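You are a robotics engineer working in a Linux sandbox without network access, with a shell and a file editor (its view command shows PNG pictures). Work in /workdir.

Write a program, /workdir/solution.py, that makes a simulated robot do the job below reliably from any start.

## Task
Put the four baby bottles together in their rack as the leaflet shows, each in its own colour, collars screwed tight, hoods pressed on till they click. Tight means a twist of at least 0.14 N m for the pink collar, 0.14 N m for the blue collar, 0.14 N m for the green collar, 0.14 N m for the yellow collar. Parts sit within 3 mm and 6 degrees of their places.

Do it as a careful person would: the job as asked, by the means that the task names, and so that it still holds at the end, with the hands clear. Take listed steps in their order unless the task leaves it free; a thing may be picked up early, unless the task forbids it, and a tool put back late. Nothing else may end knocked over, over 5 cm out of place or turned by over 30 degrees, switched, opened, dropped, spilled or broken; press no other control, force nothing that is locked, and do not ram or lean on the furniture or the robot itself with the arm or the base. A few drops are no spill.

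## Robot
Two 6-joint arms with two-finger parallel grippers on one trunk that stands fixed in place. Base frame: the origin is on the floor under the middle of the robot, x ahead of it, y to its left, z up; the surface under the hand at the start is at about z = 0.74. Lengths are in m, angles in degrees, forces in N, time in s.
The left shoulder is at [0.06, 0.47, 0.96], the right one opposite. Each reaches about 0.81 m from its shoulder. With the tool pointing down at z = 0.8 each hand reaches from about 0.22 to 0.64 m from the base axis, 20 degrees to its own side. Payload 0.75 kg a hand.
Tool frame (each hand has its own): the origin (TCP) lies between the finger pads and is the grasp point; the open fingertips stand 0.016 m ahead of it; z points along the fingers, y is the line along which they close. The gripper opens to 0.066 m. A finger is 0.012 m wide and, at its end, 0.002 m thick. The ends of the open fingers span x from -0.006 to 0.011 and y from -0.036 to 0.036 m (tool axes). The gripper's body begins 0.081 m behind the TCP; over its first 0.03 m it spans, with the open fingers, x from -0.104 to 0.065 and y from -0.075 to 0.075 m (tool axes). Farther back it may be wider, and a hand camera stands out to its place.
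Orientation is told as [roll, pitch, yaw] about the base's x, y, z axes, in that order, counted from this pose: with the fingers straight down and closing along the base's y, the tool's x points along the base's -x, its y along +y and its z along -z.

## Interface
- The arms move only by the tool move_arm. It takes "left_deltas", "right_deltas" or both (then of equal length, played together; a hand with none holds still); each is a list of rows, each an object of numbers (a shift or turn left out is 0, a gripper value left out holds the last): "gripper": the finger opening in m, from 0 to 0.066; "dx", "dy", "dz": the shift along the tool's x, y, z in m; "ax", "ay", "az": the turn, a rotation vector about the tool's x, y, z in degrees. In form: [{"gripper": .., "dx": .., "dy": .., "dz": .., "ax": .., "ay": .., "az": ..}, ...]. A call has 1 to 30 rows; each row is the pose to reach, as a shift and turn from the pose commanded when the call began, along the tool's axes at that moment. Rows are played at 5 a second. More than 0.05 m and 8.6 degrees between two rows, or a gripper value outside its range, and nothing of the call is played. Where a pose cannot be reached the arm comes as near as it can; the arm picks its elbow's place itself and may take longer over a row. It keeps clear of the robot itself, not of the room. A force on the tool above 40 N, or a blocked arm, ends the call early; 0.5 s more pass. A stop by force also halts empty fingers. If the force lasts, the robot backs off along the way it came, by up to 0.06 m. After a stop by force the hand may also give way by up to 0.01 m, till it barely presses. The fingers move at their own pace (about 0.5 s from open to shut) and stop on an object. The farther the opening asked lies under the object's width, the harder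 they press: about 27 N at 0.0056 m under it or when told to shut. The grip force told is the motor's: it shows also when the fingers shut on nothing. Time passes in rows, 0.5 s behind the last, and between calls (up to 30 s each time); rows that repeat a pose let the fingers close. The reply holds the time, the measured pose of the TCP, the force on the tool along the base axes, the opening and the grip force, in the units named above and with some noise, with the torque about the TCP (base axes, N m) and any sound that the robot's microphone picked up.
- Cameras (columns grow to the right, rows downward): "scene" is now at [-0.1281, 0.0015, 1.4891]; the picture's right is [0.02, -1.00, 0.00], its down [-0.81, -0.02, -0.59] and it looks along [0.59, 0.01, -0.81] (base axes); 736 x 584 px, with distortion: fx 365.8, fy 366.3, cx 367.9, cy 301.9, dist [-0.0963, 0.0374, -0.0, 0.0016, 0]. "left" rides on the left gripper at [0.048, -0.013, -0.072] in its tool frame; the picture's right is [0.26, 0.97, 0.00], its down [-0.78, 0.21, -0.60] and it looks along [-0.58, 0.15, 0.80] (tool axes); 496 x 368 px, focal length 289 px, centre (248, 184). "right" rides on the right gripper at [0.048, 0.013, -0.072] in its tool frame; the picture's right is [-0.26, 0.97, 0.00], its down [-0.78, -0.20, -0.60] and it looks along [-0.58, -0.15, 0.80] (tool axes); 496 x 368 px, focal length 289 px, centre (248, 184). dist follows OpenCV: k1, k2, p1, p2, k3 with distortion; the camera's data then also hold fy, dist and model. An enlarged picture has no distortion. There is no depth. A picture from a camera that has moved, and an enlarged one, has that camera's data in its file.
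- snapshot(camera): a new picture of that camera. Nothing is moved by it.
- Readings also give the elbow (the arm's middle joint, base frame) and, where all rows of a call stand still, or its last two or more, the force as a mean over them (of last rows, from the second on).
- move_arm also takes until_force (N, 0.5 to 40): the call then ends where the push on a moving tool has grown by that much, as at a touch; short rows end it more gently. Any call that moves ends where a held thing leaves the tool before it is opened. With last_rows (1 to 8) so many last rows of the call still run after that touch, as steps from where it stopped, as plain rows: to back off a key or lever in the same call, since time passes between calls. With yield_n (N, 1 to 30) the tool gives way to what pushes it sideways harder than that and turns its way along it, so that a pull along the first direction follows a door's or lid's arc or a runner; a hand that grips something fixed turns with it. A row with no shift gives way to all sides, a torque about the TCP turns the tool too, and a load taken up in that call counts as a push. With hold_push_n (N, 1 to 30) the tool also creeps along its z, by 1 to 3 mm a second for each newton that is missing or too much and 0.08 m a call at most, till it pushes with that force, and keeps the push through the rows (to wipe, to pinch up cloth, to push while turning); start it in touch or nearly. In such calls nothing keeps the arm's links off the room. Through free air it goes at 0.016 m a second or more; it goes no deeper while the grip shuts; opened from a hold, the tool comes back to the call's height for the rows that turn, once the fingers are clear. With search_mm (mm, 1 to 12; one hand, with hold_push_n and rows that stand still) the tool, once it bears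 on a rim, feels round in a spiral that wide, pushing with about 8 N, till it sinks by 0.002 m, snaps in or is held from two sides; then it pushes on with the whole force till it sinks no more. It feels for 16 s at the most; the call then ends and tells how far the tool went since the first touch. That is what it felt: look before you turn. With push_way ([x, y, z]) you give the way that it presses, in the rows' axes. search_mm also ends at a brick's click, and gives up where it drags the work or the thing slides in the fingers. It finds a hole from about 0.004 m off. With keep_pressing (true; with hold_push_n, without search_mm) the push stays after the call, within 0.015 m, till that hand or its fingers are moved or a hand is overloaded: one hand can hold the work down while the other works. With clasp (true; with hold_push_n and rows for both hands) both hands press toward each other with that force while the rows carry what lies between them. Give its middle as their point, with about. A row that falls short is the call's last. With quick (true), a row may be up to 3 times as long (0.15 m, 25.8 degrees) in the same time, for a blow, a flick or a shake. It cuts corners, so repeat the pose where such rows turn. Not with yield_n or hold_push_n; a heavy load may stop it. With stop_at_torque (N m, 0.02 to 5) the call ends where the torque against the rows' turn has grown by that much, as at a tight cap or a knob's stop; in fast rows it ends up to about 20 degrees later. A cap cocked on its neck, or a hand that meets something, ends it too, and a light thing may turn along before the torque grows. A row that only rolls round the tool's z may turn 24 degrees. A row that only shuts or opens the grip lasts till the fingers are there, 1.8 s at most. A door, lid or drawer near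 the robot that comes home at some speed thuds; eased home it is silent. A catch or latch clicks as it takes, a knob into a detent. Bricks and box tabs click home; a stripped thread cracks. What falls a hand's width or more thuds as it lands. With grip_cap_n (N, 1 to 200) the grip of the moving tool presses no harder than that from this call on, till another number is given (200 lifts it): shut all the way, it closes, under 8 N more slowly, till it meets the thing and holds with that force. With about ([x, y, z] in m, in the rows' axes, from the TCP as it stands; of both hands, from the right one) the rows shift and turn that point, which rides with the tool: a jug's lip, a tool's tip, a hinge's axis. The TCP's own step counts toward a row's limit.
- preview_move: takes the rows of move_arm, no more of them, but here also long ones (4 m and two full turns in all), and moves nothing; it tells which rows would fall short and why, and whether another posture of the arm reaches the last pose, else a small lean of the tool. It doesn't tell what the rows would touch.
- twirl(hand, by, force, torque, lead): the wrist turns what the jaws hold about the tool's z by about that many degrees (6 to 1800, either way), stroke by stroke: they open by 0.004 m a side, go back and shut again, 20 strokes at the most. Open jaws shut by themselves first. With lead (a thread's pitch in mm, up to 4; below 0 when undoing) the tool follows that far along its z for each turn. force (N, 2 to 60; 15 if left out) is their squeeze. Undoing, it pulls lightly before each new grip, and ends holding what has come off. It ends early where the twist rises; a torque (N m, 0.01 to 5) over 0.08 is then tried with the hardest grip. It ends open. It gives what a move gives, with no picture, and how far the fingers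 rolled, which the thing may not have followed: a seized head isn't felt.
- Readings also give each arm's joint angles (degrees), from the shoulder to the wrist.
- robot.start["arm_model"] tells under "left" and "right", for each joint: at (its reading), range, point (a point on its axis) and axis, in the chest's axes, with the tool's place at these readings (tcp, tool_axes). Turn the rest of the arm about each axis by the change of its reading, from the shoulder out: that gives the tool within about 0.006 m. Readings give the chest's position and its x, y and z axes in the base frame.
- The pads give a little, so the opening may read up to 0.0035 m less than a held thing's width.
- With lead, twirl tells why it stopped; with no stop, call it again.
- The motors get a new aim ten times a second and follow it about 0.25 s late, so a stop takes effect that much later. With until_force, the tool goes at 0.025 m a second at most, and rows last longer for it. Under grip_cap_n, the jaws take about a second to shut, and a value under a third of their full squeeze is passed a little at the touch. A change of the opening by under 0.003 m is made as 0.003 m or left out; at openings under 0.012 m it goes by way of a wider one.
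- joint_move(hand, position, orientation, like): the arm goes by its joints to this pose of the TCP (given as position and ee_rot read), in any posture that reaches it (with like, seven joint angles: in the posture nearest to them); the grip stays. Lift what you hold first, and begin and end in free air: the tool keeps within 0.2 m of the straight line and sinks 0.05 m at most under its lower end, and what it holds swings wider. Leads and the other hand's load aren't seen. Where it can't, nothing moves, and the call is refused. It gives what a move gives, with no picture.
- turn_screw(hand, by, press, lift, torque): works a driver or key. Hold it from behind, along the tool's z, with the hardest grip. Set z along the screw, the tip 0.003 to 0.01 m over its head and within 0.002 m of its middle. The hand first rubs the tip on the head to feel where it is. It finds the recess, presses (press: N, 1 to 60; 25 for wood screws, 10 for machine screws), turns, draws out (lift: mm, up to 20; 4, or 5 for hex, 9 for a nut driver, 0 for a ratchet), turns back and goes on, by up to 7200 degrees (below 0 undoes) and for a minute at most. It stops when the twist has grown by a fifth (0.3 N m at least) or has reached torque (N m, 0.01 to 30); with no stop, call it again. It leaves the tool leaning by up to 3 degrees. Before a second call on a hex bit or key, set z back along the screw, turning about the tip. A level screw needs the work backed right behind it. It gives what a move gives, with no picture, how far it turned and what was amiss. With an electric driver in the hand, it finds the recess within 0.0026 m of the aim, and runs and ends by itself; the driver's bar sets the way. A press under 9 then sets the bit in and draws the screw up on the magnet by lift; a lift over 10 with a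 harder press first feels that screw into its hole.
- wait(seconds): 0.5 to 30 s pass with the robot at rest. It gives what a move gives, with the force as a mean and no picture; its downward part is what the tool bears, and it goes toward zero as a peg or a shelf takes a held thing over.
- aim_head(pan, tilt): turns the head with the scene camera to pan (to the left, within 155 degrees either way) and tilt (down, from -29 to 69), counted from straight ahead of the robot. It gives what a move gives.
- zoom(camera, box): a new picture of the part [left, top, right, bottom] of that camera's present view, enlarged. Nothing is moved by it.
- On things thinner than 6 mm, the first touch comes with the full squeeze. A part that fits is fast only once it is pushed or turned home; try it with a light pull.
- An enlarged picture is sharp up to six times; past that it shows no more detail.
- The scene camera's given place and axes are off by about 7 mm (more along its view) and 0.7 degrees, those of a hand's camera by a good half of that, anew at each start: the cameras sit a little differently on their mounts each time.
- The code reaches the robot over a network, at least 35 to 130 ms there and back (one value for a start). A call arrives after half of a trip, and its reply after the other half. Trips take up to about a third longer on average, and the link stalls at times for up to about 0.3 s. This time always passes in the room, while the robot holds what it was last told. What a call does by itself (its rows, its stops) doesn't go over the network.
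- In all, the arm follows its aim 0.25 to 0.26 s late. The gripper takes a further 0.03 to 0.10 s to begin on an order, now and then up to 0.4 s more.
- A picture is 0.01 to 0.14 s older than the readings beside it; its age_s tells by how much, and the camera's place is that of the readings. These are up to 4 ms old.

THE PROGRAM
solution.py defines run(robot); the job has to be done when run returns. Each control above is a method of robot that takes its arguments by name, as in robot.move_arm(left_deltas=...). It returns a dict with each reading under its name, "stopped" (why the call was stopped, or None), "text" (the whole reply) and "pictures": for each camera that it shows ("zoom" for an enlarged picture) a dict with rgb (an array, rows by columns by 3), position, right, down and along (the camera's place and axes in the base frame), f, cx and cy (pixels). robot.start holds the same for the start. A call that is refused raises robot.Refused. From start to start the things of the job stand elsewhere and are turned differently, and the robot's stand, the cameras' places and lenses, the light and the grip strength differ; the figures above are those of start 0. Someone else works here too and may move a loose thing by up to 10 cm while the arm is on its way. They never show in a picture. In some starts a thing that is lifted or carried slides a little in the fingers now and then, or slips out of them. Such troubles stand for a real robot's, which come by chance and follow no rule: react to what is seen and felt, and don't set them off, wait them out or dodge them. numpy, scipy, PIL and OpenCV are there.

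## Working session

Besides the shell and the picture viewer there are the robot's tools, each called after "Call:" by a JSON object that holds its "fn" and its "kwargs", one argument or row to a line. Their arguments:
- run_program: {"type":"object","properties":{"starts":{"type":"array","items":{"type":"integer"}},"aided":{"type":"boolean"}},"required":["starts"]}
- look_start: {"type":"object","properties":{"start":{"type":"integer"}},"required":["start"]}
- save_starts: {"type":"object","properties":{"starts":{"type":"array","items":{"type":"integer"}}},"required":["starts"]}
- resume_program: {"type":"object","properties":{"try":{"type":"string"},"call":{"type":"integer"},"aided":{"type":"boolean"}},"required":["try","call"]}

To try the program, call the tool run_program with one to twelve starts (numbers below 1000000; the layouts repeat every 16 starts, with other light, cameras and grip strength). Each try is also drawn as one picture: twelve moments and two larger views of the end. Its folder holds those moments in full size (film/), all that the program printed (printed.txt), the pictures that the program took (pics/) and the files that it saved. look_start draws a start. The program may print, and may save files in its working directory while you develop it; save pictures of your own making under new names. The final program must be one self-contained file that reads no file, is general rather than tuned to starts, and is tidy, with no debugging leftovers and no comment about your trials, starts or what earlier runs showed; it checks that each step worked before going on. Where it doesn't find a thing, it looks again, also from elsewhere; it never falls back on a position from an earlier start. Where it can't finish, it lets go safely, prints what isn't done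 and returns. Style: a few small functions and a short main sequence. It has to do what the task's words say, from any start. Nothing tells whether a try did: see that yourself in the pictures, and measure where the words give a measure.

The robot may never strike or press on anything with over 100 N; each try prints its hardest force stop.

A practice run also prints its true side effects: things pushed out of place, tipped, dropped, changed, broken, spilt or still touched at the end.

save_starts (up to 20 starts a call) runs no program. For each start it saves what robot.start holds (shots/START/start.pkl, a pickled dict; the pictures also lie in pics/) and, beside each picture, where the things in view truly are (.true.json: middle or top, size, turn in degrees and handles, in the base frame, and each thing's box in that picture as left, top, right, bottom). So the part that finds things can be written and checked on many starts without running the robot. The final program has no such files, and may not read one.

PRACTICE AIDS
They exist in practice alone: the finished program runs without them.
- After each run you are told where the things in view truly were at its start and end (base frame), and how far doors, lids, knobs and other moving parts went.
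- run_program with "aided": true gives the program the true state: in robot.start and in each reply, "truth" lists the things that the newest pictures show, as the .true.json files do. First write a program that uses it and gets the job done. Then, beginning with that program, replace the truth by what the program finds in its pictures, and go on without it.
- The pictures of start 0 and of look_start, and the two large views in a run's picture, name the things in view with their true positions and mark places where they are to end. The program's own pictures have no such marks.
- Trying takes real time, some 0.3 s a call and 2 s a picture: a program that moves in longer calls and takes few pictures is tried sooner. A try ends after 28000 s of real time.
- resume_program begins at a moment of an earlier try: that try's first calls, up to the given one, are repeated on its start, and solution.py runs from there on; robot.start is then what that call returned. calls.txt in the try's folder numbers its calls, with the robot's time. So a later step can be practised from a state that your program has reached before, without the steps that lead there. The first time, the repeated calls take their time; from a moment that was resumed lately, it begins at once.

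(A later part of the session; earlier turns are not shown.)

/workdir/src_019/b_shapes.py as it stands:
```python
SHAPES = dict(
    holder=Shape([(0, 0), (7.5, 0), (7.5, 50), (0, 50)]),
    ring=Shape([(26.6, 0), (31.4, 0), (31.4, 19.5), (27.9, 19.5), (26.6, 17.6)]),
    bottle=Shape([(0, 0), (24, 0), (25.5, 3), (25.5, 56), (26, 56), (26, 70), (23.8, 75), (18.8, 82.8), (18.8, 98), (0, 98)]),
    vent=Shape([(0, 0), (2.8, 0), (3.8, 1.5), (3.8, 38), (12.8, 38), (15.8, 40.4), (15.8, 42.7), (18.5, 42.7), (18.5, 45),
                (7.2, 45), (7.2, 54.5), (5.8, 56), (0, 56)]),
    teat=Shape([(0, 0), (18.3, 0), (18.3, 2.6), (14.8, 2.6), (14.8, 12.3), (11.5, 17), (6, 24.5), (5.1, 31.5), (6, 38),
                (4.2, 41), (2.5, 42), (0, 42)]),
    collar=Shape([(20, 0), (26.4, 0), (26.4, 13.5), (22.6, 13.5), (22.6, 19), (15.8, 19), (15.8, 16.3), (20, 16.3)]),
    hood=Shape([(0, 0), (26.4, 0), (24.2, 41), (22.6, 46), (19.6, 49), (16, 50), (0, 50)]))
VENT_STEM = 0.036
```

Call:
{"fn": "run_program", "kwargs": {
  "starts": [17,21,25,27],
  "aided": true
}}

```text
start 17: the program ran to its end; ended at 1985 s after 1412 calls; force stops 12, the hardest at 40 N; side effects: none; picture: runs/021_start17/film.png
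truly, at the start (base frame, m): bottle rack middle [0.549, -0.005, 0.754], turned -88.0 degrees; pink feeding bottle middle [0.613, 0.166, 0.793], turned -121.0 degrees; vent tube middle [0.544, -0.376, 0.772], turned 6.0 degrees; teat middle [0.407, -0.323, 0.765], turned -90.0 degrees; blue feeding bottle middle [0.646, 0.417, 0.789], turned -76.0 degrees; vent tube middle [0.692, -0.234, 0.752], turned -142.0 degrees; teat middle [0.479, -0.24, 0.765], turned -90.0 degrees; green feeding bottle middle [0.577, 0.411, 0.789], turned 6.0 degrees; vent tube middle [0.623, -0.323, 0.782], turned -90.0 degrees; teat middle [0.492, -0.473, 0.761], turned 49.0 degrees; yellow feeding bottle middle [0.621, 0.259, 0.793], turned 14.0 degrees; vent tube middle [0.684, -0.299, 0.768], turned -103.0 degrees; teat middle [0.633, -0.478, 0.761], turned 3.0 degrees; pink collar middle [0.407, -0.406, 0.753], turned -90.0 degrees; pink hood middle [0.474, 0.415, 0.765], turned -12.0 degrees; blue collar middle [0.551, -0.24, 0.753], turned -90.0 degrees
truly, at the end (base frame, m): bottle rack middle [0.405, 0.001, 0.754], turned -89.0 degrees; pink feeding bottle middle [0.449, 0.047, 0.798], turned -176.0 degrees; blue feeding bottle middle [0.45, -0.043, 0.798], turned 110.0 degrees; green feeding bottle middle [0.359, 0.045, 0.798], turned 119.0 degrees; yellow feeding bottle middle [0.361, -0.045, 0.798], turned 104.0 degrees; pink collar middle [0.449, 0.047, 0.845], turned 98.0 degrees; pink hood middle [0.449, 0.047, 0.874], turned -59.0 degrees; blue collar middle [0.45, -0.043, 0.845], turned -163.0 degrees; blue hood middle [0.45, -0.043, 0.874], turned -105.0 degrees; green collar middle [0.359, 0.045, 0.845], turned -58.0 degrees; green hood middle [0.359, 0.045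, 0.874], turned -91.0 degrees; yellow collar middle [0.361, -0.045, 0.845], turned -70.0 degrees; yellow hood middle [0.361, -0.045, 0.874], turned -120.0 degrees; teat tray middle [0.522, -0.326, 0.765], turned -89.0 degrees

start 21: the program ran to its end; ended at 1528 s after 1077 calls; force stops 0; side effects: none; picture: runs/021_start21/film.png
truly, at the start (base frame, m): bottle rack middle [0.563, 0.028, 0.754], turned -91.0 degrees; pink feeding bottle middle [0.66, 0.222, 0.793], turned -120.0 degrees; vent tube middle [0.668, -0.352, 0.782], turned -93.0 degrees; teat middle [0.448, -0.242, 0.765], turned -50.0 degrees; blue feeding bottle middle [0.549, 0.349, 0.793], turned 170.0 degrees; vent tube middle [0.709, -0.224, 0.757], turned 132.0 degrees; teat middle [0.533, -0.179, 0.765], turned -93.0 degrees; green feeding bottle middle [0.686, 0.394, 0.793], turned 92.0 degrees; vent tube middle [0.71, -0.283, 0.756], turned -91.0 degrees; teat middle [0.524, -0.344, 0.765], turned -93.0 degrees; yellow feeding bottle middle [0.66, 0.307, 0.793], turned -45.0 degrees; vent tube middle [0.62, -0.3, 0.756], turned -91.0 degrees; teat middle [0.653, -0.432, 0.761], turned -48.0 degrees; pink collar middle [0.452, -0.34, 0.753], turned -93.0 degrees; pink hood middle [0.473, 0.406, 0.769], turned -104.0 degrees; blue collar middle [0.605, -0.183, 0.753], turned -93.0 degrees
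truly, at the end (base frame, m): bottle rack middle [0.454, 0.005, 0.754], turned -89.0 degrees; pink feeding bottle middle [0.499, 0.051, 0.798], turned 141.0 degrees; blue feeding bottle middle [0.5, -0.04, 0.798], turned 60.0 degrees; green feeding bottle middle [0.408, 0.05, 0.798], turned 21.0 degrees; yellow feeding bottle middle [0.41, -0.04, 0.798], turned -101.0 degrees; pink collar middle [0.499, 0.051, 0.845], turned 34.0 degrees; pink hood middle [0.499, 0.051, 0.874], turned -136.0 degrees; blue collar middle [0.5, -0.04, 0.845], turned 33.0 degrees; blue hood middle [0.5, -0.04, 0.874], turned -120.0 degrees; green collar middle [0.408, 0.05, 0.845], turned 96.0 degrees; green hood middle [0.408, 0.05, 0.874], turned -88.0 degrees; yellow collar middle [0.41, -0.04, 0.845], turned 76.0 degrees; yellow hood middle [0.41, -0.04, 0.874], turned -136.0 degrees

start 25: the program ran to its end; ended at 1384 s after 962 calls; force stops 0; side effects: none; picture: runs/021_start25/film.png
truly, at the start (base frame, m): bottle rack middle [0.443, -0.042, 0.754], turned -101.0 degrees; pink feeding bottle middle [0.56, 0.122, 0.793], turned -120.0 degrees; vent tube middle [0.497, -0.432, 0.772], turned 87.0 degrees; teat middle [0.357, -0.373, 0.765], turned -90.0 degrees; blue feeding bottle middle [0.452, 0.308, 0.793], turned 141.0 degrees; vent tube middle [0.573, -0.29, 0.782], turned -90.0 degrees; teat middle [0.429, -0.29, 0.765], turned -90.0 degrees; green feeding bottle middle [0.584, 0.307, 0.793], turned -116.0 degrees; vent tube middle [0.538, -0.385, 0.756], turned 169.0 degrees; teat middle [0.585, -0.524, 0.761], turned -106.0 degrees; yellow feeding bottle middle [0.445, 0.212, 0.793], turned 6.0 degrees; vent tube middle [0.501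, -0.373, 0.782], turned -90.0 degrees; teat middle [0.449, -0.535, 0.761], turned -140.0 degrees; pink collar middle [0.357, -0.456, 0.753], turned -90.0 degrees; pink hood middle [0.349, 0.303, 0.769], turned 179.0 degrees; blue collar middle [0.501, -0.29, 0.753], turned -90.0 degrees
truly, at the end (base frame, m): bottle rack middle [0.354, -0.031, 0.754], turned -90.0 degrees; pink feeding bottle middle [0.399, 0.013, 0.798], turned 135.0 degrees; blue feeding bottle middle [0.398, -0.077, 0.798], turned 90.0 degrees; green feeding bottle middle [0.309, 0.014, 0.798], turned 117.0 degrees; yellow feeding bottle middle [0.308, -0.076, 0.798], turned -56.0 degrees; pink collar middle [0.399, 0.013, 0.845], turned 61.0 degrees; pink hood middle [0.399, 0.013, 0.874], turned 148.0 degrees; blue collar middle [0.398, -0.077, 0.845], turned 76.0 degrees; blue hood middle [0.398, -0.077, 0.874], turned -120.0 degrees; green collar middle [0.309, 0.014, 0.845], turned -165.0 degrees; green hood middle [0.309, 0.014, 0.874], turned -91.0 degrees; yellow collar middle [0.308, -0.076, 0.845], turned -126.0 degrees; yellow hood middle [0.308, -0.076, 0.874], turned 164.0 degrees; teat tray middle [0.465, -0.365, 0.765], turned -90.0 degrees

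start 27: the program ran to its end; ended at 1543 s after 1110 calls; force stops 0; side effects: none; picture: runs/021_start27/film.png
truly, at the start (base frame, m): bottle rack middle [0.583, 0.099, 0.754], turned -72.0 degrees; pink feeding bottle middle [0.66, 0.272, 0.793], turned -120.0 degrees; vent tube middle [0.651, -0.37, 0.768], turned 111.0 degrees; teat middle [0.459, -0.22, 0.765], turned -91.0 degrees; blue feeding bottle middle [0.565, 0.407, 0.793], turned 29.0 degrees; vent tube middle [0.676, -0.14, 0.782], turned -91.0 degrees; teat middle [0.532, -0.138, 0.765], turned -91.0 degrees; green feeding bottle middle [0.66, 0.442, 0.793], turned -70.0 degrees; vent tube middle [0.675, -0.223, 0.782], turned -91.0 degrees; teat middle [0.539, -0.328, 0.765], turned 121.0 degrees; yellow feeding bottle middle [0.66, 0.357, 0.793], turned -45.0 degrees; vent tube middle [0.613, -0.26, 0.756], turned -7.0 degrees; teat middle [0.546, -0.406, 0.761], turned 114.0 degrees; pink collar middle [0.458, -0.303, 0.753], turned -91.0 degrees; pink hood middle [0.458, 0.458, 0.769], turned 82.0 degrees; blue collar middle [0.604, -0.139, 0.753], turned -91.0 degrees
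truly, at the end (base frame, m): bottle rack middle [0.456, 0.015, 0.754], turned -90.0 degrees; pink feeding bottle middle [0.501, 0.059, 0.798], turned -68.0 degrees; blue feeding bottle middle [0.502, -0.031, 0.798], turned -39.0 degrees; green feeding bottle middle [0.412, 0.059, 0.798], turned 63.0 degrees; yellow feeding bottle middle [0.411, -0.031, 0.798], turned -129.0 degrees; pink collar middle [0.501, 0.059, 0.845], turned -174.0 degrees; pink hood middle [0.501, 0.059, 0.874], turned 37.0 degrees; blue collar middle [0.502, -0.031, 0.845], turned 72.0 degrees; blue hood middle [0.502, -0.031, 0.874], turned -133.0 degrees; green collar middle [0.412, 0.059, 0.845], turned -74.0 degrees; green hood middle [0.412, 0.059, 0.874], turned -90.0 degrees; yellow collar middle [0.411, -0.031, 0.845], turned 71.0 degrees; yellow hood middle [0.411, -0.031, 0.874], turned -113.0 degrees; bottle tray middle [0.565, 0.357, 0.745], turned -90.0 degrees
```

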